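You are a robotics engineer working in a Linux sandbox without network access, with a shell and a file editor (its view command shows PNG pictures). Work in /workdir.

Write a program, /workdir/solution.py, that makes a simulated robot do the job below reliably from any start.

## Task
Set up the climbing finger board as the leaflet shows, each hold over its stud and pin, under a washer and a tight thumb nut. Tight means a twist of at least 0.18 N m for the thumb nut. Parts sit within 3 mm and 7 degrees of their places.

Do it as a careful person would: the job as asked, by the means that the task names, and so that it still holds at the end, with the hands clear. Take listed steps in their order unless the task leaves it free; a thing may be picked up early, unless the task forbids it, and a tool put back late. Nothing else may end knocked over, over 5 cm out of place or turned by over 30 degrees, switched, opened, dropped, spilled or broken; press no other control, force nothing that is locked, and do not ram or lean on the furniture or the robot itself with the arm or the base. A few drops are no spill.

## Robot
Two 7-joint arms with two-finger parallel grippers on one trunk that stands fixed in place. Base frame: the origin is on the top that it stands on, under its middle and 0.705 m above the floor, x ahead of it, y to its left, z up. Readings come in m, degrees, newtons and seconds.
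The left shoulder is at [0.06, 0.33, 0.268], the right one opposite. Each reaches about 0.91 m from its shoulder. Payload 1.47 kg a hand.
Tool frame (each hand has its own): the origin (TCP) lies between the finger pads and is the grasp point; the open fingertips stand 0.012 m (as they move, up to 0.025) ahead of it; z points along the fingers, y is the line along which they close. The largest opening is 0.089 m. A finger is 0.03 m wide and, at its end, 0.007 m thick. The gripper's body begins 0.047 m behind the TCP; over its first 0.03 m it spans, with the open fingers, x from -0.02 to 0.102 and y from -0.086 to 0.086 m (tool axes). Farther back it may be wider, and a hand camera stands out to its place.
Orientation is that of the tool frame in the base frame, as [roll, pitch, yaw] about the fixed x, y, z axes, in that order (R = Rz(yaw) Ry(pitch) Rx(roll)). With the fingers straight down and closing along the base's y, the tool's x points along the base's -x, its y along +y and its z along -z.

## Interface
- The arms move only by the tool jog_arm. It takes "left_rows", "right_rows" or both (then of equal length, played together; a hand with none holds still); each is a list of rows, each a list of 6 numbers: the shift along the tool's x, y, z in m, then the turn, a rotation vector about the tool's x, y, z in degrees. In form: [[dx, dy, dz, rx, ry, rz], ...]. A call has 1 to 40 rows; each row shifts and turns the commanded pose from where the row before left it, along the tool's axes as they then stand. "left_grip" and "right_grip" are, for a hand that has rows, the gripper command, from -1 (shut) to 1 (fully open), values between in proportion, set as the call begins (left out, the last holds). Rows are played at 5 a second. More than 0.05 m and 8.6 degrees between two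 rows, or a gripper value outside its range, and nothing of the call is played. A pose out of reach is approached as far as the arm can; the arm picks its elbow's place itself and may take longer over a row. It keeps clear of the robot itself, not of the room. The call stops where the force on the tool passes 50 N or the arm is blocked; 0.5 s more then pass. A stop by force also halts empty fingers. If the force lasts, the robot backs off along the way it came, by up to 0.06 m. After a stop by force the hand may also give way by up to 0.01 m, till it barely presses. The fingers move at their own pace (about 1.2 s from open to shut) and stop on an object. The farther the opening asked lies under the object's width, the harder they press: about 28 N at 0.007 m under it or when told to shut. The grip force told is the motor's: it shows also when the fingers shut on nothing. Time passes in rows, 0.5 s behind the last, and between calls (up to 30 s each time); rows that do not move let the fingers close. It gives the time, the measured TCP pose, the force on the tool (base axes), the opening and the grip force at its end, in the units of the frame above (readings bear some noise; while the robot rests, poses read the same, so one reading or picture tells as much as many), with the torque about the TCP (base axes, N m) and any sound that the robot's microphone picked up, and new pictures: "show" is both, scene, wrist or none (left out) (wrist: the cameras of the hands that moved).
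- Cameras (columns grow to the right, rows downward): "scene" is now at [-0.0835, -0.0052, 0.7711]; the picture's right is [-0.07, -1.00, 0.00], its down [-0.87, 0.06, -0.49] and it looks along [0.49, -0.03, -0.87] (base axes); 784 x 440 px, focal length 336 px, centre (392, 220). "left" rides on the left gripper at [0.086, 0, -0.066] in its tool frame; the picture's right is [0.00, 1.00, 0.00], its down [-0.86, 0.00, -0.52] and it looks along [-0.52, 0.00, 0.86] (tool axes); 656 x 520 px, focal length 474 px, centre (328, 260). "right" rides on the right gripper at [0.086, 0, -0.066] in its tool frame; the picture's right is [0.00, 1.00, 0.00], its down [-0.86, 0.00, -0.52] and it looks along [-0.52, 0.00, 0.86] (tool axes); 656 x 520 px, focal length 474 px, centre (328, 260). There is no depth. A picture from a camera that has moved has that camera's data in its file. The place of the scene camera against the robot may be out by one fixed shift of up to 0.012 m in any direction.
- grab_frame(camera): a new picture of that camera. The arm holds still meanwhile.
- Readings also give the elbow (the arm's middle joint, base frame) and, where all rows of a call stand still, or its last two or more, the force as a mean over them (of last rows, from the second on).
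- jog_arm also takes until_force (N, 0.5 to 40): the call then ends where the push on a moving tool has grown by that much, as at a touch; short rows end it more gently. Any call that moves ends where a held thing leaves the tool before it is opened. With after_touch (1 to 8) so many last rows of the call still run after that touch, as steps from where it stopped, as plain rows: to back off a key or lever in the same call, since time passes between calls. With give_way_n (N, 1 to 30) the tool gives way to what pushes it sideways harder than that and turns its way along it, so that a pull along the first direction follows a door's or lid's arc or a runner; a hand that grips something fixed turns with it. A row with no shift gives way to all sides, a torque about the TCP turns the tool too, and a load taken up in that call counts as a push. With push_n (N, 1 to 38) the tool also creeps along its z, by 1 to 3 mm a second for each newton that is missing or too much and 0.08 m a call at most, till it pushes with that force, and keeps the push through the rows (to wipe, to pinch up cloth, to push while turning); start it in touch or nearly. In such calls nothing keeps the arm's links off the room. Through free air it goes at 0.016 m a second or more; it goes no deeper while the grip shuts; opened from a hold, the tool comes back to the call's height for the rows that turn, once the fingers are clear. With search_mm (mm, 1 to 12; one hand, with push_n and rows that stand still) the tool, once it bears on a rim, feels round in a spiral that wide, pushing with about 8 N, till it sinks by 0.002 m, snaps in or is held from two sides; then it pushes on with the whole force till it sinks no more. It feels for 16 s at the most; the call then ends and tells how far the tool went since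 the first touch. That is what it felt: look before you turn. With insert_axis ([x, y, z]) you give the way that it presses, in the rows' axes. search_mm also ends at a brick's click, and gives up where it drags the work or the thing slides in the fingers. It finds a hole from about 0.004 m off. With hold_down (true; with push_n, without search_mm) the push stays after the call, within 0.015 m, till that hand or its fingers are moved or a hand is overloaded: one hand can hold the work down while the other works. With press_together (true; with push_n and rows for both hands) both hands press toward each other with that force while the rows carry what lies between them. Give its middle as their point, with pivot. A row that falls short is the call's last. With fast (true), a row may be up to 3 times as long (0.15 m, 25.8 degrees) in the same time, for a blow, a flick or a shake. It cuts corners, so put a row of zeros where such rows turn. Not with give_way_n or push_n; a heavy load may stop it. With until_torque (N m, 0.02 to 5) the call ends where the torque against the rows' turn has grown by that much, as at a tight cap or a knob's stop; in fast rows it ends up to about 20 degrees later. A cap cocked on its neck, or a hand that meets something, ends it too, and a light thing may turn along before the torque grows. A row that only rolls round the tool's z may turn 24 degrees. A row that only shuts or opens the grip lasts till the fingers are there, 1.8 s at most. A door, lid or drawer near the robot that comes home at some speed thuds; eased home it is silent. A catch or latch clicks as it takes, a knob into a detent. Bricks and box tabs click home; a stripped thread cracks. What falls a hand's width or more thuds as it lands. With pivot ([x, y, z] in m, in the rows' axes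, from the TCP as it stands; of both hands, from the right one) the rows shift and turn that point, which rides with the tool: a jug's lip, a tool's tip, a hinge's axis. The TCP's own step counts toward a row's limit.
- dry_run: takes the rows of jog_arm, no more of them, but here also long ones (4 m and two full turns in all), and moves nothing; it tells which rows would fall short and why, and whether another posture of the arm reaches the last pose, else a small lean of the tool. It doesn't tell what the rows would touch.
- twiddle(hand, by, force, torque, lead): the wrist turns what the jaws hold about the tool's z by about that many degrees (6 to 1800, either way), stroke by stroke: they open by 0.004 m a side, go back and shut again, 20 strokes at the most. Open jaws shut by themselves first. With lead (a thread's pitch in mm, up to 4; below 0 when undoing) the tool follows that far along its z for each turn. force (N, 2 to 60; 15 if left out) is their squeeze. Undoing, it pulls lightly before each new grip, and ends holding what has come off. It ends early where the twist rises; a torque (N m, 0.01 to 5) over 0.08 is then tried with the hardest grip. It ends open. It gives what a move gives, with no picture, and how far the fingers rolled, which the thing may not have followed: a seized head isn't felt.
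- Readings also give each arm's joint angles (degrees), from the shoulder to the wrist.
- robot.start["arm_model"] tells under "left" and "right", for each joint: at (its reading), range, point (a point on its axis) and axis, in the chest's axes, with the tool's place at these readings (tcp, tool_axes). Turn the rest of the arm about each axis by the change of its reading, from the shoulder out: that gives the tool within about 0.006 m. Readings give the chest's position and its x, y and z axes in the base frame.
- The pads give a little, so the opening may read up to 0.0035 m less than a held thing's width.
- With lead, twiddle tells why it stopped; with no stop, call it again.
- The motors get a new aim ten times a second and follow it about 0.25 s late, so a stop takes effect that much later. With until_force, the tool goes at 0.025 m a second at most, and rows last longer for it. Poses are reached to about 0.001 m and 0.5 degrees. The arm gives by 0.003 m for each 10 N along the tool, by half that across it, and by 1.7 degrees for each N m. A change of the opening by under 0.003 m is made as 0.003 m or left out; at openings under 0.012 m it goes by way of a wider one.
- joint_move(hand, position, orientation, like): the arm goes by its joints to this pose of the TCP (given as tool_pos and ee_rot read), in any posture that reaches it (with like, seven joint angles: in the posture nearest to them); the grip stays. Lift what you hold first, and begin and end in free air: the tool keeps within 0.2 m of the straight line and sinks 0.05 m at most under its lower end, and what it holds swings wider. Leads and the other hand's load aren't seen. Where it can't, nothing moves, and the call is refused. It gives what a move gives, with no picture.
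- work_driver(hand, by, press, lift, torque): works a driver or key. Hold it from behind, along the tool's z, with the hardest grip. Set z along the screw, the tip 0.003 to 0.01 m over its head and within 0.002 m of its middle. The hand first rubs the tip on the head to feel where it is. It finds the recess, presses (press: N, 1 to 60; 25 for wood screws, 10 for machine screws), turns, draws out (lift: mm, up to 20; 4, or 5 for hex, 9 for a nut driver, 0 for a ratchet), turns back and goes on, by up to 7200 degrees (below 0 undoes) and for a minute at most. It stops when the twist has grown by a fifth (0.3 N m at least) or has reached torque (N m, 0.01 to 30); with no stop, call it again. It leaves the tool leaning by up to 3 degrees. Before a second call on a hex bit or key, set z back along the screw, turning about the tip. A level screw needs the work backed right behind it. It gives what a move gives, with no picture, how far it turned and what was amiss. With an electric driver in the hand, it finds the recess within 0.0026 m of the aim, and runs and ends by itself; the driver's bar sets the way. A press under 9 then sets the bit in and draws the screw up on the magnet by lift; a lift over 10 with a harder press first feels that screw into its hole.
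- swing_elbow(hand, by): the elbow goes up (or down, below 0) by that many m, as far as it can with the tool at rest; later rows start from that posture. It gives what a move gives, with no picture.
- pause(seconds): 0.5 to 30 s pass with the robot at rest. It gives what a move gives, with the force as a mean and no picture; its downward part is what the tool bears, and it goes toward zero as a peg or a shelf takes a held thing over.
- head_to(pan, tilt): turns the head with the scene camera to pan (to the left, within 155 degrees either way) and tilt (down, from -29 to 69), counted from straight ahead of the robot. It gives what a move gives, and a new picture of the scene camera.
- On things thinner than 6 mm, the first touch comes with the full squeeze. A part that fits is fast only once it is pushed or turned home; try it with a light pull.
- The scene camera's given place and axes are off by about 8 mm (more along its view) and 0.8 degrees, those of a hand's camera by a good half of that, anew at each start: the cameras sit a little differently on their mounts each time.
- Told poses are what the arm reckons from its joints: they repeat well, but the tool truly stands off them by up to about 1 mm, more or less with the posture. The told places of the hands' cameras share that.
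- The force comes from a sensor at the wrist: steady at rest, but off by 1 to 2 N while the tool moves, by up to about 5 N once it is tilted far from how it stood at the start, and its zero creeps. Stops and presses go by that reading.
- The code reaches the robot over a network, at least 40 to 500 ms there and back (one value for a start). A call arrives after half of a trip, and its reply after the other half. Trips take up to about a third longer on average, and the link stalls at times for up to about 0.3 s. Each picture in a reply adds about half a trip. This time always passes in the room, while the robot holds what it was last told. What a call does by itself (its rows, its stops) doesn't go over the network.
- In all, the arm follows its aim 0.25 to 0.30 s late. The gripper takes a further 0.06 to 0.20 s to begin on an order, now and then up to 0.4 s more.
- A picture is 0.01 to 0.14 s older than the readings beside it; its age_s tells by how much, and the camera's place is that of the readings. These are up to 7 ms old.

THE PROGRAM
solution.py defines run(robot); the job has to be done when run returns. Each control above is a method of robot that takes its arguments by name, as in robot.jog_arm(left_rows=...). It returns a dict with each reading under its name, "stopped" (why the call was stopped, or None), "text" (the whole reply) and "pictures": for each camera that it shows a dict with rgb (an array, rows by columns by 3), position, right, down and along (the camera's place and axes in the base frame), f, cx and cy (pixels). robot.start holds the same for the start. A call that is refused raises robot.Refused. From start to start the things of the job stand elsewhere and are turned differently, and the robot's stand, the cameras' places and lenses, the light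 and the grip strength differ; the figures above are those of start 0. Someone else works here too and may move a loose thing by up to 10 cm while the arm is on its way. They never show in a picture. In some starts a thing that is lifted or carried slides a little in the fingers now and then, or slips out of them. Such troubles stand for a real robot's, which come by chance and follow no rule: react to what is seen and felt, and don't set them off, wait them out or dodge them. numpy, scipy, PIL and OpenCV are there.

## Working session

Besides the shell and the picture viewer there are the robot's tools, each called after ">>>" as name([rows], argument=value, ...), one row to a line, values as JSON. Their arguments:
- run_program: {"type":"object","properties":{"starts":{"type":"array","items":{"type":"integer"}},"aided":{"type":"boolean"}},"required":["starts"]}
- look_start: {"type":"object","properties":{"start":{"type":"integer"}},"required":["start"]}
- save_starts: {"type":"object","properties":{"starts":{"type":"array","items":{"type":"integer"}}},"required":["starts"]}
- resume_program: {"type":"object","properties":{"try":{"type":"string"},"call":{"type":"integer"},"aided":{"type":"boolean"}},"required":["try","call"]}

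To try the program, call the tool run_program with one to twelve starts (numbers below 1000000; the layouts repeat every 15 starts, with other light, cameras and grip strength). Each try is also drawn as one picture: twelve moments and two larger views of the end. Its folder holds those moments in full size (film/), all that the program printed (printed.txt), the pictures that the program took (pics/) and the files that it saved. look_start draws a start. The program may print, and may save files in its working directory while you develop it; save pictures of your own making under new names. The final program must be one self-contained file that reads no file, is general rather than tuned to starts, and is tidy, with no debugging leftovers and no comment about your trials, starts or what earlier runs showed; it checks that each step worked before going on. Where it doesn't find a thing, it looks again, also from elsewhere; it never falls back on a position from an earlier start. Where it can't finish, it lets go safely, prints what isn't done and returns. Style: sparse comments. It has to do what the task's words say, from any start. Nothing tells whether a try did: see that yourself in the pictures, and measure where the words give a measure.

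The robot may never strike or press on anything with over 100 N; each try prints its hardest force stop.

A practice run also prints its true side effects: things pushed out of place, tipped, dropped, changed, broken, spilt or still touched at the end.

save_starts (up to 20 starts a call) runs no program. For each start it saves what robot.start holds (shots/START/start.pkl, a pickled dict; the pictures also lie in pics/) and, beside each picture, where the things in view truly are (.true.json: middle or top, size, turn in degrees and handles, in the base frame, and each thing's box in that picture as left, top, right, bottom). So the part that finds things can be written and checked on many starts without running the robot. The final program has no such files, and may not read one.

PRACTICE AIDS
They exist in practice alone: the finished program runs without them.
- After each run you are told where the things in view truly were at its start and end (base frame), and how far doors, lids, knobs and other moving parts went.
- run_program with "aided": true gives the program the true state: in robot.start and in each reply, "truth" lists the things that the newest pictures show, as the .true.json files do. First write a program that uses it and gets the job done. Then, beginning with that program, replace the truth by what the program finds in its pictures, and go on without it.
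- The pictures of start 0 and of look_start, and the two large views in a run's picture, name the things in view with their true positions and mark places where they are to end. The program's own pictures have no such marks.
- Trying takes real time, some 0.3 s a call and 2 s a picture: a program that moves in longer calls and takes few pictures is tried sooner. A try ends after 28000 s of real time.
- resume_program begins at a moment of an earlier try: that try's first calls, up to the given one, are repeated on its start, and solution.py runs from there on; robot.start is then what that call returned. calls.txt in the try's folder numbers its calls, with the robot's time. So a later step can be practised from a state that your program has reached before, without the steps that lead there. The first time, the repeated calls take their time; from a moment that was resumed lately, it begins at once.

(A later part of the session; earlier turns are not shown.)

```bash
cd /workdir && cat src/e1_find.py src/f_room.py
```

```text
# ---------------------------------------------------------------- finding things

LEVELS = np.array([0, 9, 26]) * MM    # table, tray or mat, board
FLAT = (20, 20, 1, 0.2, 0.2, 20)
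WIDE_REACHES = (16, 12, 8, 5, 3, 2)


def from_above(view, z):
    """The picture laid on the level z at one pixel to the mm, which pixels were seen, and its corner."""
    h, w = view.rgb.shape[:2]
    corners = np.clip(view.drop([(0, 0), (w, 0), (0, h), (w, h)], z), view.eye - 0.4, view.eye + 0.4)
    low, high = corners.min(0), corners.max(0) + 0.02
    image, seen = view.flattened(flat_pose(0, 0, z), low, high)
    return image, seen, np.r_[low[:2], z]


def peaks(response, seen, radius, least, corner):
    clear = cv2.erode(seen.astype(np.uint8), np.ones((2 * radius + 1,) * 2, np.uint8)) > 0
    y, x = np.nonzero((response == ndimage.maximum_filter(response, 2 * radius + 1)) & (response > least) & clear)
    order = np.argsort(-response[y, x])
    return (corner + np.c_[x, y, 0 * x] * MM)[order]


def kernel_grid(radius):
    x, y = np.meshgrid(*[np.arange(-radius, radius + 1)] * 2)
    return np.hypot(x, y), np.arctan2(y, x)


def dark_discs(view, z, radius):
    """Middles of the discs on the level z that are darker than all sides around them."""
    image, seen, corner = from_above(view, z)
    light = np.log(image.mean(2) + 15)
    r, angle = kernel_grid(int(1.25 * radius + 4))
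    mean = lambda mask: cv2.filter2D(light, -1, mask / mask.sum())
    ring = (r > radius + 1) & (r < 1.25 * radius + 4)
    around = np.min([mean(ring & (np.cos(angle - a) > 0.6)) for a in np.arange(6) * np.pi / 3], 0)
    return peaks(around - mean(r < radius), seen, radius, 0.15, corner)


def washer_rings(view, z):
    """Middles of the places on the level z with round edges of a washer's two sizes."""
    image, seen, corner = from_above(view, z)
    light = np.log(image.mean(2) + 15)
    gx, gy = (cv2.Sobel(light, -1, *order) / 8 for order in ((1, 0), (0, 1)))
    size = gx ** 2 + gy ** 2 + 0.015 ** 2
    r, angle = kernel_grid(14)
    roundness = []
    for radius in (11, 5):
        ring = np.exp(-((r - radius) / 1.2) ** 2)
        roundness.append((cv2.filter2D((gx ** 2 - gy ** 2) / size, -1, ring * np.cos(2 * angle))
                          + cv2.filter2D(2 * gx * gy / size, -1, ring * np.sin(2 * angle))) / ring.sum())
    return peaks(np.minimum(*roundness) + 0.3 * np.maximum(*roundness), seen, 8, 0.45, corner)


def pairs(points, apart, tolerance):
    """Middle and heading of each two points that lie so far apart."""
    return [((a + b) / 2, heading(b - a)) for i, a in enumerate(points) for b in points[:i]
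            if abs(np.linalg.norm(b - a) - apart) < tolerance]


def best_fit(shape, guesses, views, **options):
    fits = [fit(shape, T, views, **options) for T in guesses]
    return max(fits, key=lambda f: f.merit, default=None)


def refit(shape, T, views, doubts=LOOSE, reaches=(4, 2.5, 2)):
    """Fits a loose part, and takes it to lie flat unless the pictures clearly say otherwise."""
    found = fit(shape, T, views, doubts, reaches=reaches)
    axis, middle = found.pose[:3, 2], apply(found.pose, shape.middle)
    if angle_between(axis, UP) < 20:
        level = pose(swing(axis, UP) @ found.pose[:3, :3], middle) @ pose(p=-shape.middle)
        flat = fit(shape, level, views, (*doubts[:3], 0.02, 0.02, doubts[5]), reaches=(4, 2.5, 2))
        if flat.merit > found.merit - (0.15 if shape is WASHER else 0.05):
            return flat
    return found


def find_board(view):
    spots = dark_discs(view, BOARD_TOP, 13)[:30]
    holes = np.array(PEG_HOLES) * MM
    guesses = []
    for middle, yaw in pairs(spots, 80 * MM, 6 * MM):
        for way in (yaw, yaw + 180):
            T = flat_pose(*middle[:2], 0, way) @ flat_pose(*-holes[1], 0)
            miss, k = cKDTree(spots[:, :2]).query(apply(T, np.c_[holes, np.zeros(6)])[:, :2])
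            if (miss < 7 * MM).sum() >= 5:
                guesses.append(rigid_fit(holes[miss < 7 * MM], spots[k[miss < 7 * MM]])[0])
    found = best_fit(BOARD, guesses, [view], doubts=(10, 10, 8, 1, 1, 3), reaches=(8, 5, 3, 2))
    return found.pose if found and found.holes > 0.6 and found.score > 0.5 else None


def find_panels(shape, views, count=4):
    """The likeliest places, best first, of a large shape whose level edges show as straight lines."""
    corners = shape.points[shape.points[:, 2] == (shape.height if shape is not LEAFLET else shape.points[:, 2].min())]
    sides = [(a, b) for a in corners for b in corners if np.count_nonzero(a != b) == 1]
    face = shape.points[shape.points[:, 2] > 0][[0, 1, 3, 2, 0]]
    border = np.vstack([np.linspace(a, b, 14)[1:-1] for a, b in zip(face, face[1:])])
    guesses, nearness = [], []
    for view in views:
        canvas = np.ones(view.rgb.shape[:2], np.uint8)
        for channel in (0, 2):
            lines = cv2.createLineSegmentDetector().detect(np.ascontiguousarray(view.rgb[:, :, channel]))[0]
            for ends in [] if lines is None else lines.reshape(-1, 2, 2):
                p, q = view.drop(ends, corners[0, 2])
                if np.linalg.norm(ends[1] - ends[0]) > 25:
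                    cv2.line(canvas, *map(tuple, np.round(ends).astype(int)), 0)
                if 0.04 < np.linalg.norm(q - p) < 0.45:
                    for start, end in ((p, q), (q, p)):
                        guesses += [flat_pose(*start[:2], 0, heading(end - start) - heading(b - a))
                                    @ flat_pose(*-a[:2], 0) for a, b in sides]
        nearness.append(ramp(cv2.distanceTransform(canvas, cv2.DIST_L2, 3), 8, 2).astype(np.float32))
    if not guesses:
        return []
    guesses = np.array(guesses)
    points = np.einsum("nij,kj->nki", guesses[:, :3, :3], border) + guesses[:, None, :3, 3]
    hits, tries = 0, 8
    for view, near in zip(views, nearness):
        pixels = view.project(points)
        shown = view.shows(pixels)
        hits = hits + (view.sample(near, pixels) * shown).reshape(-1, 4, 12).sum(2)
        tries = tries + shown.reshape(-1, 4, 12).sum(2)
    merit, middles, fits = np.sqrt(hits / tries).sum(1), points.mean(1), []
    for _ in range(count):
        k = merit.argmax()
        fits.append(fit(shape, guesses[k], views, (10, 10, 0.5, 0.02, 0.02, 3), reaches=(10, 6, 3, 2)))
        merit[np.linalg.norm(middles - middles[k], axis=1) < 0.015] = 0
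    return sorted(fits, key=lambda f: -f.score)


def resting_turns(shape):
    """Ways in which a part may lie."""
    yaws = np.arange(0, 360, 15 if shape.size > 0.03 else 30)
    if shape is PEG:
        return [np.eye(3)] + [turn(2, yaw) @ turn(1, tilt) for tilt in (25, 50, 70, 90) for yaw in yaws]
    if shape is NUT:
        return ([turn(1, tilt) @ turn(2, spin) for tilt in (0, 180) for spin in (0, 15)]
                + [turn(2, yaw) @ turn(1, tilt) for tilt in (20, 45, 90, 150) for yaw in yaws])
    rolls = (0, 90) if shape in RUNGS.values() else (0, 180)
    return [turn(2, yaw) @ turn(0, roll) for roll in rolls for yaw in yaws]


def colour_guesses(shape, view, pixel, views, count):
    """Poses at the pixel that put most of the part on its colour in all views, each unlike the others."""
    turns = np.array(resting_turns(shape))
    hull = shape.points[ConvexHull(shape.points).vertices] - shape.middle
    probes = hull[(hull / np.ptp(hull, axis=0) @ np.vstack([circle(1, 10) + UP * z for z in (-1, 1)]).T).argmax(0)]
    probes = np.einsum("nij,kj->nki", turns, np.vstack([0.92 * probes, 0.6 * probes[::2]]))
    heights = LEVELS[:, None] - (hull @ turns[:, 2].T).min(0)
    aside = np.vstack([np.zeros(3), circle(0.15 * shape.size, 6)])
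    middles = view.drop(pixel, heights[..., None])[None] + aside[:, None, None]
    hits, tries = 0, 3
    for other in views:
        points = (middles[..., None, :] + probes).reshape(-1, probes.shape[1], 3)
        shown = other.sees(points)
        hits = hits + (other.sample(other.likeness(shape.colour), other.project(points)) * shown).sum(1)
        tries = tries + shown.sum(1)
    merit = (hits / tries).reshape(-1, len(turns))
    middles, best, guesses = middles.reshape(-1, len(turns), 3), merit.max(0), []
    while len(guesses) < count and best.max() > max(0.45, merit.max() - 0.15):
        k = best.argmax()
        guesses.append(pose(turns[k], middles[merit[:, k].argmax(), k] - turns[k] @ shape.middle))
        alike = turns[:, :, 2] @ turns[k, :, 2] if shape.round else ((turns * turns[k]).sum((1, 2)) - 1) / 2
        best[(np.abs(alike) if shape is PEG else alike) > 0.8] = 0
    return guesses


def guesses_in(shape, view, views, known):
    """For each spot of the view that may be such a part and is not yet explained, the poses worth fitting."""
    def unexplained(point):
        pixel = view.project(point)
        return all(np.linalg.norm(view.project(apply(f.pose, shape.middle)) - pixel) > 0.012 * view.scale(point)
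                   for f in known)

    if shape is WASHER:
        for point in filter(unexplained, washer_rings(view, 20 * MM)[:12]):
            yield [flat_pose(*view.drop(view.project(point), z + shape.height)[:2], z)
                   for z in np.r_[LEVELS, 16 * MM, 48 * MM]]
        return
    if shape in RUNGS.values():
        spots = dark_discs(view, 30 * MM, 4)[:40]
        for middle, yaw in pairs(spots, 2 * DOWEL_OFFSET * MM, 5 * MM):
            if unexplained(middle) and view.sample(view.likeness(shape.colour), view.project([middle]))[0] > 0.3:
                yield [flat_pose(*view.drop(view.project(middle), z + shape.height)[:2], z, yaw) for z in LEVELS]
    mask = (view.likeness(shape.colour) > 0.5) & ~view.cover()
    for _ in range(2 if shape.round else 1):
        for f in known:
            mask &= ~view.paint(shape.bodies, f.pose, 4)
        blobs = cv2.morphologyEx(mask.astype(np.uint8), cv2.MORPH_OPEN, np.ones((5, 5), np.uint8))
        _, _, stats, pixels = cv2.connectedComponentsWithStats(blobs)
        before = len(known)
        for area, pixel in zip(stats[1:, cv2.CC_STAT_AREA], pixels[1:]):
            point = view.drop(pixel, 0.025)
            share = area / view.scale(point) ** 2 / (np.ptp(shape.points[:, :2], axis=0).prod())
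            if 0.35 < share < (9 if shape is PEG else 2.5) and unexplained(point):
                yield colour_guesses(shape, view, pixel, views, 2 if shape is PEG else 5)
        if len(known) == before:
            break


def find_parts(shape, views, others=()):
    """Fits, best first, of the parts of one kind that at least two views show, besides those at the other poses."""
    known = [Fit(shape, T, 9, 1, 1) for T in others]
    for view in views:
        for guesses in guesses_in(shape, view, views, known):
            if not guesses:
                continue
            middle = apply(guesses[0], shape.middle)
            showing = [v for v in views if v.shows(v.project(middle))]
            if len(showing) < 2:
                continue
            search = dict(doubts=(10, 10, 6, 15, 15, 20), reaches=(12, 8, 5, 3, 2))
            found = best_fit(shape, guesses, showing, **search)
            if not shape.reversible and found.score > 0.3 and found.merit < 1.3:
                turned = [found.pose @ shape.half_turn(axis) for axis in range(3)]
                found = best_fit(shape, [found.pose] + turned, showing, **search)
            upended = shape.reversible and found.pose[2, 2] < 0
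            found = refit(shape, found.pose @ shape.half_turn(0) if upended else found.pose, showing)
            middle = apply(found.pose, shape.middle)
            twins = [f for f in known if np.linalg.norm(apply(f.pose, shape.middle) - middle) < 0.015]
            if found.convincing and -3 * MM < apply(found.pose, shape.points)[:, 2].min() < 0.07:
                if all(found.merit > f.merit for f in twins):
                    known[:] = [f for f in known if f not in twins] + [found]
    return sorted(known[len(others):], key=lambda f: -f.merit)


# ---------------------------------------------------------------- obstacles

LEAFLET_SIDE = np.array([[-0.003, 0.0], [0.149, 0.265], [0.193, 0.0]])    # foot, top edge and heel
LEAFLET_HALF_WIDTH = 0.213
MAST = [((0, 0, 0), (0, 0, .07), .05), ((-.05, 0, .115), (.05, 0, .115), .035),
        ((0, 0, .11), (-.16, 0, .74), .03), ((-.16, 0, .78), (-.08, 0, .78), .11)]
ARM_FOOT = [post([(67, 0), (67, 14)], 0, 0), post([(49, 0), (49, 200)], 0, 0)]
CLUTTER_HEIGHT = 0.23
PARTS_HEIGHT = 0.085
COMPASS = turn(2, np.arange(0, 360, 22.5))[:, :2, 0]


def to_segment(points, a, b):
    t = np.clip((points - a) @ (b - a) / ((b - a) @ (b - a)), 0, 1)
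    return np.linalg.norm(points - a - t[..., None] * (b - a), axis=-1)


class Solid:
    """A prism around a shape."""

    def __init__(self, shape, T):
        self.back = inv(T)
        self.walls = (shape.points[:, :2] @ COMPASS.T).max(0)
        self.low, self.high = shape.points[:, 2].min(), shape.height
        points = apply(T, shape.points)
        self.box = points.min(0) - 0.005, points.max(0) + 0.005

    def beside(self, points):
        return (apply(self.back, points)[..., :2] @ COMPASS.T - self.walls).max(-1)

    def gap(self, points):
        z, side = points @ self.back[2, :3] + self.back[2, 3], self.beside(points)
        cap = np.maximum(z - self.high, self.low - z)
        return np.hypot(np.maximum(side, 0), np.maximum(cap, 0)) + np.minimum(np.maximum(side, cap), 0)


class Part:
    def __init__(self, shape, T):
        self.shape = shape
        self.placed = self.doubted = self.moved = self.tightened = False
        self.failures = []    # tool poses of the grasps that came to nothing
        self.sought = None    # the pose around which it was last looked for in vain
        self.move(T)

    def move(self, T):
        self.pose, self.solid, self.middle = T, Solid(self.shape, T), apply(T, self.shape.middle)


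class Room:
    """What is known of the bench. Until the leaflet is found, nothing under its height counts as free."""

    def __init__(self):
        self.board = self.leaflet = None
        self.trays, self.slabs, self.posts, self.feet, self.parts = [], [], [], [], []

    def set_board(self, T):
        for part in self.parts:
            if part.placed:
                part.move(T @ inv(self.board) @ part.pose)
        self.board, panels = T, [(BOARD, T)] + self.trays
        self.slabs = [Solid(*panel) for panel in panels]
        self.posts = [Solid(post, place) for shape, place in panels for post in shape.posts]

    def add_tray(self, shape, T):
        self.trays.append((shape, T))
        self.set_board(self.board)

    def on_board(self, point):
        return self.slabs[0].beside(point) < 0

    def leaflet_gap(self, points):
        if self.leaflet is None:
            return np.ones(points.shape[:-1])
        p = apply(inv(self.leaflet), points)
        foot, top, heel = LEAFLET_SIDE
        side = np.minimum(to_segment(p[..., 1:], foot, top), to_segment(p[..., 1:], top, heel))
        side = np.where(p[..., 2] < np.interp(p[..., 1], *LEAFLET_SIDE.T), 0, side)
        return np.hypot(side, np.maximum(np.abs(p[..., 0]) - LEAFLET_HALF_WIDTH, 0))

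    def clearance(self, points):
        """Distance to the camera mast and the leaflet's stand."""
        mast = np.min([to_segment(points, np.array(a), np.array(b)) - r for a, b, r in MAST], 0)
        return np.minimum(mast, self.leaflet_gap(points))

    def headroom(self, points):
        """Distance to the unknown things that may stand away from the board, the mat and the tray."""
        if self.leaflet is None:
            return points[..., 2] - LEAFLET_SIDE[1, 1]
        gap = points[..., 2] - CLUTTER_HEIGHT
        low = gap < 0.08
        inside = 0.14 - np.min([slab.beside(points[low]) for slab in self.slabs], 0)
        gap[low] = np.hypot(np.maximum(inside, 0), np.maximum(gap[low], 0))
        return gap

    def gap(self, points, solids, horizon):
        """Distance to the nearest of the solids, up to the horizon."""
        flat = points.reshape(-1, 3)
        gap, low, high = np.full(len(flat), horizon), flat.min(0) - horizon, flat.max(0) + horizon
        for solid in solids:
            if (solid.box[0] < high).all() and (solid.box[1] > low).all():
                near = ((flat > solid.box[0] - horizon) & (flat < solid.box[1] + horizon)).all(1)
                gap[near] = np.minimum(gap[near], solid.gap(flat[near]))
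        return gap.reshape(points.shape[:-1])

    def things(self, but=None):
        return self.posts + self.feet + [part.solid for part in self.parts if part is not but]

    def settled(self, shape, T):
        """T moved onto the surface that the part all but rests on."""
        points = apply(T, shape.points)
        gaps = [min(points[:, 2].min(), self.gap(points, self.slabs, 0.02).min())]
        if T[2, 2] > 0.999:
            gaps += [(post.back @ T)[2, 3] - post.high for post in self.posts if post.beside(T[:3, 3]) < -4 * MM]
        gap = min(gaps, key=abs)
        return shifted(T, -UP * gap) if abs(gap) < 3 * MM else T

    def bears(self, part):
        """Whether a part could be lying there: on something, and not inside anything."""
        points = apply(part.pose, np.vstack([part.shape.points, (part.shape.points + part.shape.middle) / 2]))
        others = [p.solid for p in self.parts if not p.doubted]
        under = min(points[:, 2].min(), self.gap(points, self.slabs + self.posts + others, 0.02).min())
        sunk = min(points[:, 2].min(), self.gap(points, self.slabs, 0.02).min())
        return under < 5 * MM and sunk > -3 * MM and self.clearance(part.middle) > 4 * MM

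    def hand_gaps(self, T, openings, but):
        """How far the hand stays from the surfaces under it and from the things around it."""
        points = apply(T, np.vstack([finger_points(round(w, 3)) for w in openings] + [BODY_POINTS]))
        low = points[points[:, 2] < 0.1]
        tall = self.clearance(points[::17]).min() - 2 * MM
        if tall < 0.02:
            tall = self.clearance(points[::2]).min() - 2 * MM
        if not len(low):
            return 0.02, tall
        return (min(low[:, 2].min(), self.gap(low, self.slabs, 0.01).min()),
                min(tall, self.gap(low, self.things(but), 0.01).min()))


class Assembly:
    """The board with the rungs and holds on it, to be fitted as one shape; all parts hide what is behind them."""
    middle = BOARD.middle
    corners = BOARD.points[BOARD.points[:, 2] > 0][[0, 1, 3, 2, 0]]

    def __init__(self, room):
        self.room = room
        self.pieces = [(BOARD, np.eye(4), None)] + [(part.shape, inv(room.board) @ part.pose, part)
                                                    for part in room.parts if part.placed and not part.shape.round]

    def border(self, eye, spacing):
        for a, b in zip(self.corners, self.corners[1:]):
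            P = beads(a, b, 3 * spacing)[1:-1]
            yield P, unit(np.cross(eye - P, b - a)), "any"

    def edges(self, eye, spacing):
        steps, found = np.arange(0.002, 0.11, 0.004), []
        for shape, T, part in self.pieces:
            others = [other.solid for other in self.room.parts if other is not part]
            groups = shape.edges(apply(inv(T), eye), spacing) + ([] if part else list(self.border(eye, spacing)))
            for P, N, inside in groups:
                if len(P):
                    P = apply(T, P)
                    rays = apply(self.room.board, P[:, None] + unit(eye - P)[:, None] * steps[:, None])
                    shown = (self.room.gap(rays, others, 2 * MM) > np.minimum(0.15 * steps - MM, 1.5 * MM)).all(1)
                    found.append((P[shown], N[shown] @ T[:3, :3].T, inside))
        return found


def lattice(corners, spacing):
    """Points on the faces of a six-sided body, whose eight corners are given as by block."""
    c = corners.reshape(2, 2, 2, 3)
    counts = [int(np.linalg.norm(np.diff(c, axis=k), axis=-1).max() / spacing) + 2 for k in range(3)]
    a, b, d = (np.linspace((1, 0), (0, 1), n) for n in counts)
    shell = np.ones(counts, bool)
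    shell[1:-1, 1:-1, 1:-1] = False
    return np.einsum("ai,bj,dk,ijkn->abdn", a, b, d, c)[shell]


@lru_cache(None)
def finger_points(opening):
    return np.vstack([lattice(piece, 0.0045 if k % 4 < 2 else 0.009) for k, piece in enumerate(finger_bodies(opening))])


BODY_POINTS = np.vstack([lattice(piece, 0.011) for piece in (
    np.vstack([block((-22, 26), (-53, 53), (-45,)), block((-40, 38), (-50, 50), (-150,))]),
    block((-59, -30), (-17, 17), (-123, -79)),
    np.vstack([block((20, 35), (-6, 6), (-125,)), block((72, 92), (-6, 6), (-88,))]),
    block((-17, 17), (-16, 16), (-17, 17)) @ turn(1, CAMERA_TILT) + (0.092, 0, -0.078))])
```

```bash
cd /workdir && cat src/g_arm.py
```

```text
# ---------------------------------------------------------------- moving an arm

STILL = [0.0] * 6
MARGIN = 3 * MM
SELF_MARGIN = 10 * MM
FINE_WRIST = np.arange(-171.0, 172, 0.75)


def grip_for(opening):
    return float(np.clip(2 * opening / FULL_OPENING - 1, -1, 1))


class Arm:
    def __init__(self, robot, hand, room):
        self.robot, self.hand, self.room = robot, hand, room
        self.kin = Kinematics(hand, robot.start)
        room.feet += [Solid(piece, flat_pose(*self.kin.shoulder[:2], 0)) for piece in ARM_FOOT]
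        self.other = None
        self.mount, self.calibrated = MOUNT, False
        self.load, self.grip = None, None    # the part in the fingers and its pose in the tool's frame
        self.asked = FULL_OPENING
        self.refused = []    # postures that the robot would not go to
        self.chance = np.random.default_rng(0)
        self.read(robot.start)

    def read(self, reply):
        get = lambda name: np.array(reply[f"{self.hand}_{name}"], float)
        self.tcp = pose(Rotation.from_euler("xyz", get("ee_rot"), degrees=True).as_matrix(), get("tool_pos"))
        self.q, self.force, self.torque = get("joint angles"), get("wrist_force"), get("ft_torque")
        self.opening = float(get("grip_width"))
        self.text, self.stopped = reply["text"], reply["stopped"]

    def call(self, control, **arguments):
        try:
            reply = getattr(self.robot, control)(**arguments)
        except self.robot.Refused as refusal:
            raise Refusal(f"{control} was refused: {refusal}")
        self.read(reply)
        if self.load and self.opening < self.asked + 1.5 * MM:
            part, self.load = self.load, None
            part.move(shifted(self.tcp @ self.grip, -UP * max((self.tcp @ self.grip)[2, 3] - BOARD_TOP, 0)))
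            part.doubted = True
            raise Trouble(f"the {part.shape.name} slipped out of the fingers")
        return reply

    def look(self):
        return View(self.robot.grab_frame(camera=self.hand)["pictures"][self.hand], self)

    def rows(self, start, end, step):
        spin = rotvec(start[:3, :3].T @ end[:3, :3])
        n = int(max(distance(start, end) / step, np.degrees(np.linalg.norm(spin)) / 8)) + 1
        shift = (end[:3, 3] - start[:3, 3]) / n
        axes = start[:3, :3] @ Rotation.from_rotvec(np.outer(np.arange(n) / n, spin)).as_matrix()
        return [np.r_[R.T @ shift, np.degrees(spin) / n].tolist() for R in axes]

    def hemmed_in(self):
        """Whether the arm reaches over the leaflet with its first joint near the limit, where its elbow sinks."""
        upper = self.kin.link <= 3
        gaps = self.room.leaflet_gap(self.kin.balls(self.q[None])[0, upper]) - self.kin.radius[upper]
        return self.q[0] > self.kin.limits[0, 1] - 15 and gaps.min() < 0.06

    def jog(self, *poses, **options):
        """Straight moves through the poses. Returns whether they ran to their end."""
        if not poses or not self.hemmed_in():
            return self.play(poses, **options)
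        for T in poses:
            for left in range(int(distance(self.tcp, T) / 0.014) + 1, 0, -1):
                if self.q[0] < self.kin.limits[0, 1] - 0.7:
                    self.call("swing_elbow", hand=self.hand, by=0.03)
                way = np.r_[T[:3, 3] - self.tcp[:3, 3], rotvec(T[:3, :3] @ self.tcp[:3, :3].T)]
                if not self.play([nudged(self.tcp, way / left)], **options):
                    return False
                note('hemmed', self.q, 'gap %.1f' % (self.gaps(self.q[None], True)[0] * 1e3), 'z %.1f' % (self.tcp[2, 3] * 1e3))  #D
        return True

    def play(self, poses, step=0.03, opening=None, rest=0, **options):
        rows, last = [], self.tcp
        for T in poses:
            rows += self.rows(last, T, step)
            last = T
        rows += [STILL] * rest
        if opening is not None:
            self.asked, options[f"{self.hand}_grip"] = opening, grip_for(opening)
        for k in range(0, len(rows), 40):
            self.call("jog_arm", **{f"{self.hand}_rows": rows[k:k + 40]}, **options)
            if self.stopped:
                break
        return not self.stopped and distance(self.tcp, last) < 6 * MM and turn_between(self.tcp, last) < 3

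    def must_jog(self, *poses, **options):
        if not self.jog(*poses, **options):
            raise Trouble(f"the {self.hand} arm fell short: {self.stopped}")

    def set_opening(self, opening):
        self.jog(opening=opening, rest=1)

    def fence(self):
        """Keeps the first joint out of the range in which the shoulder's housing would graze the leaflet."""
        kin, angles = self.kin, np.arange(*self.kin.limits[0])
        balls = kin.balls(np.outer(angles, np.eye(7)[0]))[:, kin.link <= 1]
        grazing = angles[(self.room.clearance(balls) - kin.radius[kin.link <= 1]).min(1) < 0.013]
        kin.limits[0] = (grazing[grazing < self.q[0]].max(initial=kin.limits[0, 0]),
                         grazing[grazing > self.q[0]].min(initial=kin.limits[0, 1]))

    def gaps(self, Q, low=False):
        """The least clearance of each posture. The arm stays above all parts, unless it is to work low."""
        kin, room = self.kin, self.room
        B, r, link = kin.balls(Q), kin.radius, kin.link
        far, hand = link >= 3, link == 7
        if low:
            arm = far & ~hand
            near = np.minimum(B[:, arm, 2], room.gap(B[:, arm], room.slabs + room.things(self.load), 0.09))
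            gap = np.minimum((near - r[arm]).min(1), (room.clearance(B[:, ~hand]) - r[~hand]).min(1))
        else:
            arm, lowest = far, (B[:, far, 2] - r[far]).min(1)
            if self.load:
                p, R = kin.frames(Q)
                lowest = np.minimum(lowest, p[:, 7, 2] + (R[:, 7, 2] @ apply(self.grip, self.load.shape.points).T).min(1))
            gap = np.minimum(0.012 + 3 * (lowest - PARTS_HEIGHT), (room.clearance(B) - r).min(1))
        gap = np.minimum(gap, (room.headroom(B[:, arm]) - r[arm]).min(1) + 0.02)
        outer = link >= 4
        gap = np.minimum(gap, B[:, outer, 0].min(1) + 0.2)
        column = to_segment(B[:, outer], kin.shoulder * [1, 1, 0], kin.shoulder) - 0.055
        gap = np.minimum(gap, (column - r[outer]).min(1) - SELF_MARGIN)
        for near, away in ((link <= 2, link >= 5), (link == 3, hand)):
            apart = np.linalg.norm(B[:, near, None][:, ::2] - B[:, None, away][:, :, ::2], axis=-1)
            gap = np.minimum(gap, (apart - r[near, None][::2] - r[away][::2]).min((1, 2)) - SELF_MARGIN)
        theirs = cKDTree(self.other.kin.balls(self.other.q[None])[0])
        apart = theirs.query(B[:, link >= 2], distance_upper_bound=0.25)[0]
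        return np.minimum(gap, (apart - r[link >= 2] - 0.07).min(1))

    def strain(self, Q, gap):
        """How much a posture is to be avoided."""
        wrist = np.maximum(25 - np.abs(Q[..., 5]), 0) + np.maximum(-Q[..., 5], 0) + np.maximum(Q[..., 5] - 130, 0)
        return (np.maximum(0.022 - gap, 0) * 150 + np.maximum(0.036 - gap, 0) * 20 + wrist * 0.02
                + np.maximum(25 - self.kin.slack(Q), 0) * 0.05 + np.maximum(np.abs(Q[..., 1]) - 70, 0) * 0.02)

    def trace(self, Q, goals, low=True, steps=4):
        """Where straight moves through the goals lead from each of the postures, and the worst strain on the way."""
        cost = np.zeros(len(Q))
        for goal in goals:
            path = self.kin.follow(Q, goal, steps)
            gap = self.gaps(path.reshape(-1, 7), low).reshape(path.shape[:2])
            reached = np.linalg.norm(self.kin.frames(path[:, -1])[0][:, 7] - goal[:3, 3], axis=1) < MM
            ok = reached & (gap.min(1) >= MARGIN) & (self.kin.slack(path).min(1) > 1)
            strain = self.strain(path, gap).max(1) + np.abs(np.diff(path, axis=1)).max((1, 2)) * 0.01
            cost = np.maximum(cost, np.where(ok, strain, np.inf))
            Q = path[:, -1]
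        return Q, cost

    def barred(self, Q):
        return np.any([np.abs(Q - q).max(1) < 14 for q in self.refused], 0)

    def rated(self, Q, low=False):
        gap = self.gaps(Q, low)
        return np.where((gap < MARGIN) | (self.kin.slack(Q) < 1) | self.barred(Q), np.inf, self.strain(Q, gap))

    def best_posture(self, T, then=()):
        """The easiest posture at T from which the straight moves `then` stay clear, and its cost."""
        way = lambda Q: np.linalg.norm(Q - self.q, axis=1) * 0.004
        Q = self.kin.postures(T)
        if 0 < len(Q) < 120:
            Q = self.kin.postures(T, FINE_WRIST)
        if not len(Q):
            return None, np.inf
        cost = self.rated(Q)
        keep = np.argsort(cost + way(Q))[:24]
        Q, cost = Q[keep], cost[keep]
        if then and cost[0] < np.inf:
            cost = np.maximum(cost, self.trace(Q, then)[1])
            ends = self.kin.postures(then[-1], FINE_WRIST) if cost.min() > 2.5 else []
            if len(ends):
                ends = ends[np.argsort(self.rated(ends, True))[:12]]
                starts, back = self.trace(ends, [*then[-2::-1], T], steps=8)
                back = np.max([back, self.rated(starts), self.rated(ends, True)], 0)
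                Q, cost = np.vstack([Q, starts]), np.r_[cost, back]
        k = (cost + way(Q)).argmin()
        return Q[k], (cost + way(Q))[k]

    def route(self, goal):
        """Joint-space waypoints to the goal: the straight way if it is free, else one from two growing trees."""
        ends = self.gaps(np.array([self.q, goal]))

        def free(a, b):
            Q = np.linspace(a, b, int(np.abs(b - a).max() / 3) + 2)
            need = np.full(len(Q), 0.02)
            for end, gap in zip((self.q, goal), ends):
                need = np.minimum(need, gap - MM + np.abs(Q - end).max(1) * 0.0004)
            return np.all(self.gaps(Q) >= need) and not np.any(self.barred(Q) & (np.abs(Q - self.q).max(1) > 28))

        def lifted(q, by):
            return self.kin.follow(q[None], shifted(self.kin.tool(q), UP * by), 3)[0, -1]

        ways = ([[goal]] + [[lifted((self.q + goal) / 2, by), goal] for by in (0.03, 0.07)]
                + [[lifted(self.q, by), lifted(goal, by), goal] for by in (0.04, 0.09, 0.15)])
        for way in ways:
            if self.kin.slack(np.array(way)).min() > 0.9 and all(map(free, [self.q] + way, way)):
                return way
        trees = [([self.q], [-1]), ([goal], [-1])]
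        low, high = self.kin.limits.T + [[15], [-15]]

        def grow(tree, target, reach):
            k = np.linalg.norm(np.array(tree[0]) - target, axis=1).argmin()
            step = target - tree[0][k]
            new = tree[0][k] + step * min(1, reach / (np.abs(step).max() + 1e-9))
            if not free(tree[0][k], new):
                return None
            tree[0].append(new)
            tree[1].append(k)
            return new

        def branch(tree):
            k, nodes = len(tree[0]) - 1, []
            while k >= 0:
                nodes.append(tree[0][k])
                k = tree[1][k]
            return nodes

        for n in range(600):
            middle = self.q + (goal - self.q) * self.chance.random()
            middle[1] *= self.chance.random()
            sample = np.clip(middle + self.chance.normal(size=7) * (10 + n / 8), low, high)
            new = grow(trees[n % 2], sample, 50)
            if new is not None and grow(trees[1 - n % 2], new, 400) is not None:
                nodes = branch(trees[0])[::-1] + branch(trees[1])[1:]
                way, k = [], 0
                while k < len(nodes) - 1:
                    k = next(j for j in range(len(nodes) - 1, k, -1) if j == k + 1 or free(nodes[k], nodes[j]))
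                    way.append(nodes[k])
                return way
        raise Trouble(f"no free way for the {self.hand} arm")

    def legs(self, a, b):
        """Splits a joint move so that the tool stays near the straight line in each piece."""
        p = self.kin.frames(np.linspace(a, b, 15))[0][:, 7]
        astray = to_segment(p, p[0], p[-1] + 1e-9).max() > 0.1 or p[:, 2].min() < min(p[0, 2], p[-1, 2]) - 0.03
        if astray or np.abs(b - a).max() > 150:
            return self.legs(a, (a + b) / 2) + self.legs((a + b) / 2, b)
        return [b]

    def joint_leg(self, a, b, splits=2):
        T = self.kin.tool(b)
        angles = Rotation.from_matrix(T[:3, :3]).as_euler("xyz", degrees=True)
        try:
            self.call("joint_move", hand=self.hand, position=T[:3, 3].tolist(), orientation=angles.tolist(),
                      like=b.tolist())
        except Refusal:
            note('refused leg', splits, self.q, b, show(T), 'gap %.1f' % (self.gaps(b[None])[0] * 1e3))  #D
            if not splits:
                self.refused.append(b)
                raise
            self.joint_leg(a, (a + b) / 2, splits - 1)
            return self.joint_leg((a + b) / 2, b, splits - 1)
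        if self.stopped or np.abs(self.q - b).max() > 30:
            raise Trouble(f"the {self.hand} arm left its way: {self.stopped}")

    def travel(self, goal):
        last = self.q
        for waypoint in self.route(goal):
            for q in self.legs(last, waypoint):
                self.joint_leg(last, q)
                last = q

    def go(self, T, then=()):
        """Goes to T above the parts, straight if that leaves the arm well placed for the moves `then`."""
        q, cost = self.best_posture(T, then)
        path = self.kin.follow(self.q[None], T, 16)[0]
        gap = self.gaps(path)
        smooth = np.abs(np.diff(path, axis=0)).max() < 14 and self.kin.slack(path).min() > 20
        if smooth and gap.min() > min(gap[0], gap[-1], 0.02) - MM and gap[-1] >= MARGIN:
            strain = max(self.strain(path[-1], gap[-1]), self.trace(path[-1:], then)[1][0])
            if strain < cost + 0.2 and distance(self.kin.tool(path[-1]), T) < MM:
                return self.must_jog(T, step=0.025 if self.load else 0.045)
        for _ in range(3):
            if not np.isfinite(cost):
                break
            try:
                return self.travel(q)
            except Refusal:
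                q, cost = self.best_posture(T, then)
        raise Trouble(f"no posture of the {self.hand} arm reaches {np.round(T[:3, 3], 3)}")

    def raised(self, T, load=None, grip=None):
        """T lifted until the hand, and a part in it, are above all other parts."""
        hand = self.kin.link == 7
        lowest = (apply(T, self.kin.centre[hand])[:, 2] - self.kin.radius[hand]).min()
        if load:
            lowest = min(lowest, apply(T @ grip, load.shape.points)[:, 2].min())
        return shifted(T, UP * max(PARTS_HEIGHT + 0.008 - lowest, 0))

    def rise(self):
        T = self.raised(self.tcp, self.load, self.grip)
        if distance(T, self.tcp) > MM:
            self.must_jog(T, step=0.02)

    def viewpoint(self, target, reach, bearing, slant, roll):
        """Tool pose from which the camera, `slant` off the plumb line toward the bearing, looks at the target."""
        sight = swing(UP, turn(2, bearing) @ turn(1, slant) @ UP) @ hand_down(roll)
        camera = pose(sight @ turn(2, 90) @ turn(0, -7), target - reach * sight[:, 2])
        return camera @ inv(self.mount)

    def observe(self, target, reach, stations, rolls=range(0, 360, 30)):
        """A picture of the target from the easiest of the stations (bearing, slant), or None."""
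        options = [self.viewpoint(target, reach, *station, roll) for station in stations for roll in rolls]
        options.sort(key=lambda T: turn_between(T, self.tcp) + 300 * distance(T, self.tcp))
        best, least, found = None, np.inf, 0
        for T in options:
            cost = self.best_posture(T)[1]
            found += np.isfinite(cost)
            if cost < least:
                best, least = T, cost
            if least < 0.5 or found >= 6 and least < 2.5:
                break
        if best is None:
            return None
        self.go(best)
        return self.look()

    def park(self):
        """Out of the other arm's way, high over the side of the bench."""
        side = np.sign(self.kin.shoulder[1])
        place = self.kin.shoulder + (0.36, 0.18 * side, 0.1)
        if np.linalg.norm(self.tcp[:3, 3] - place) > 0.02:
            self.rise()
            yaw = heading(self.tcp[:, 0])
            self.go(min((pose(hand_down(yaw + more), place) for more in (0, 60, -60, 120, -120, 180)),
                        key=lambda T: self.best_posture(T)[1]))
```

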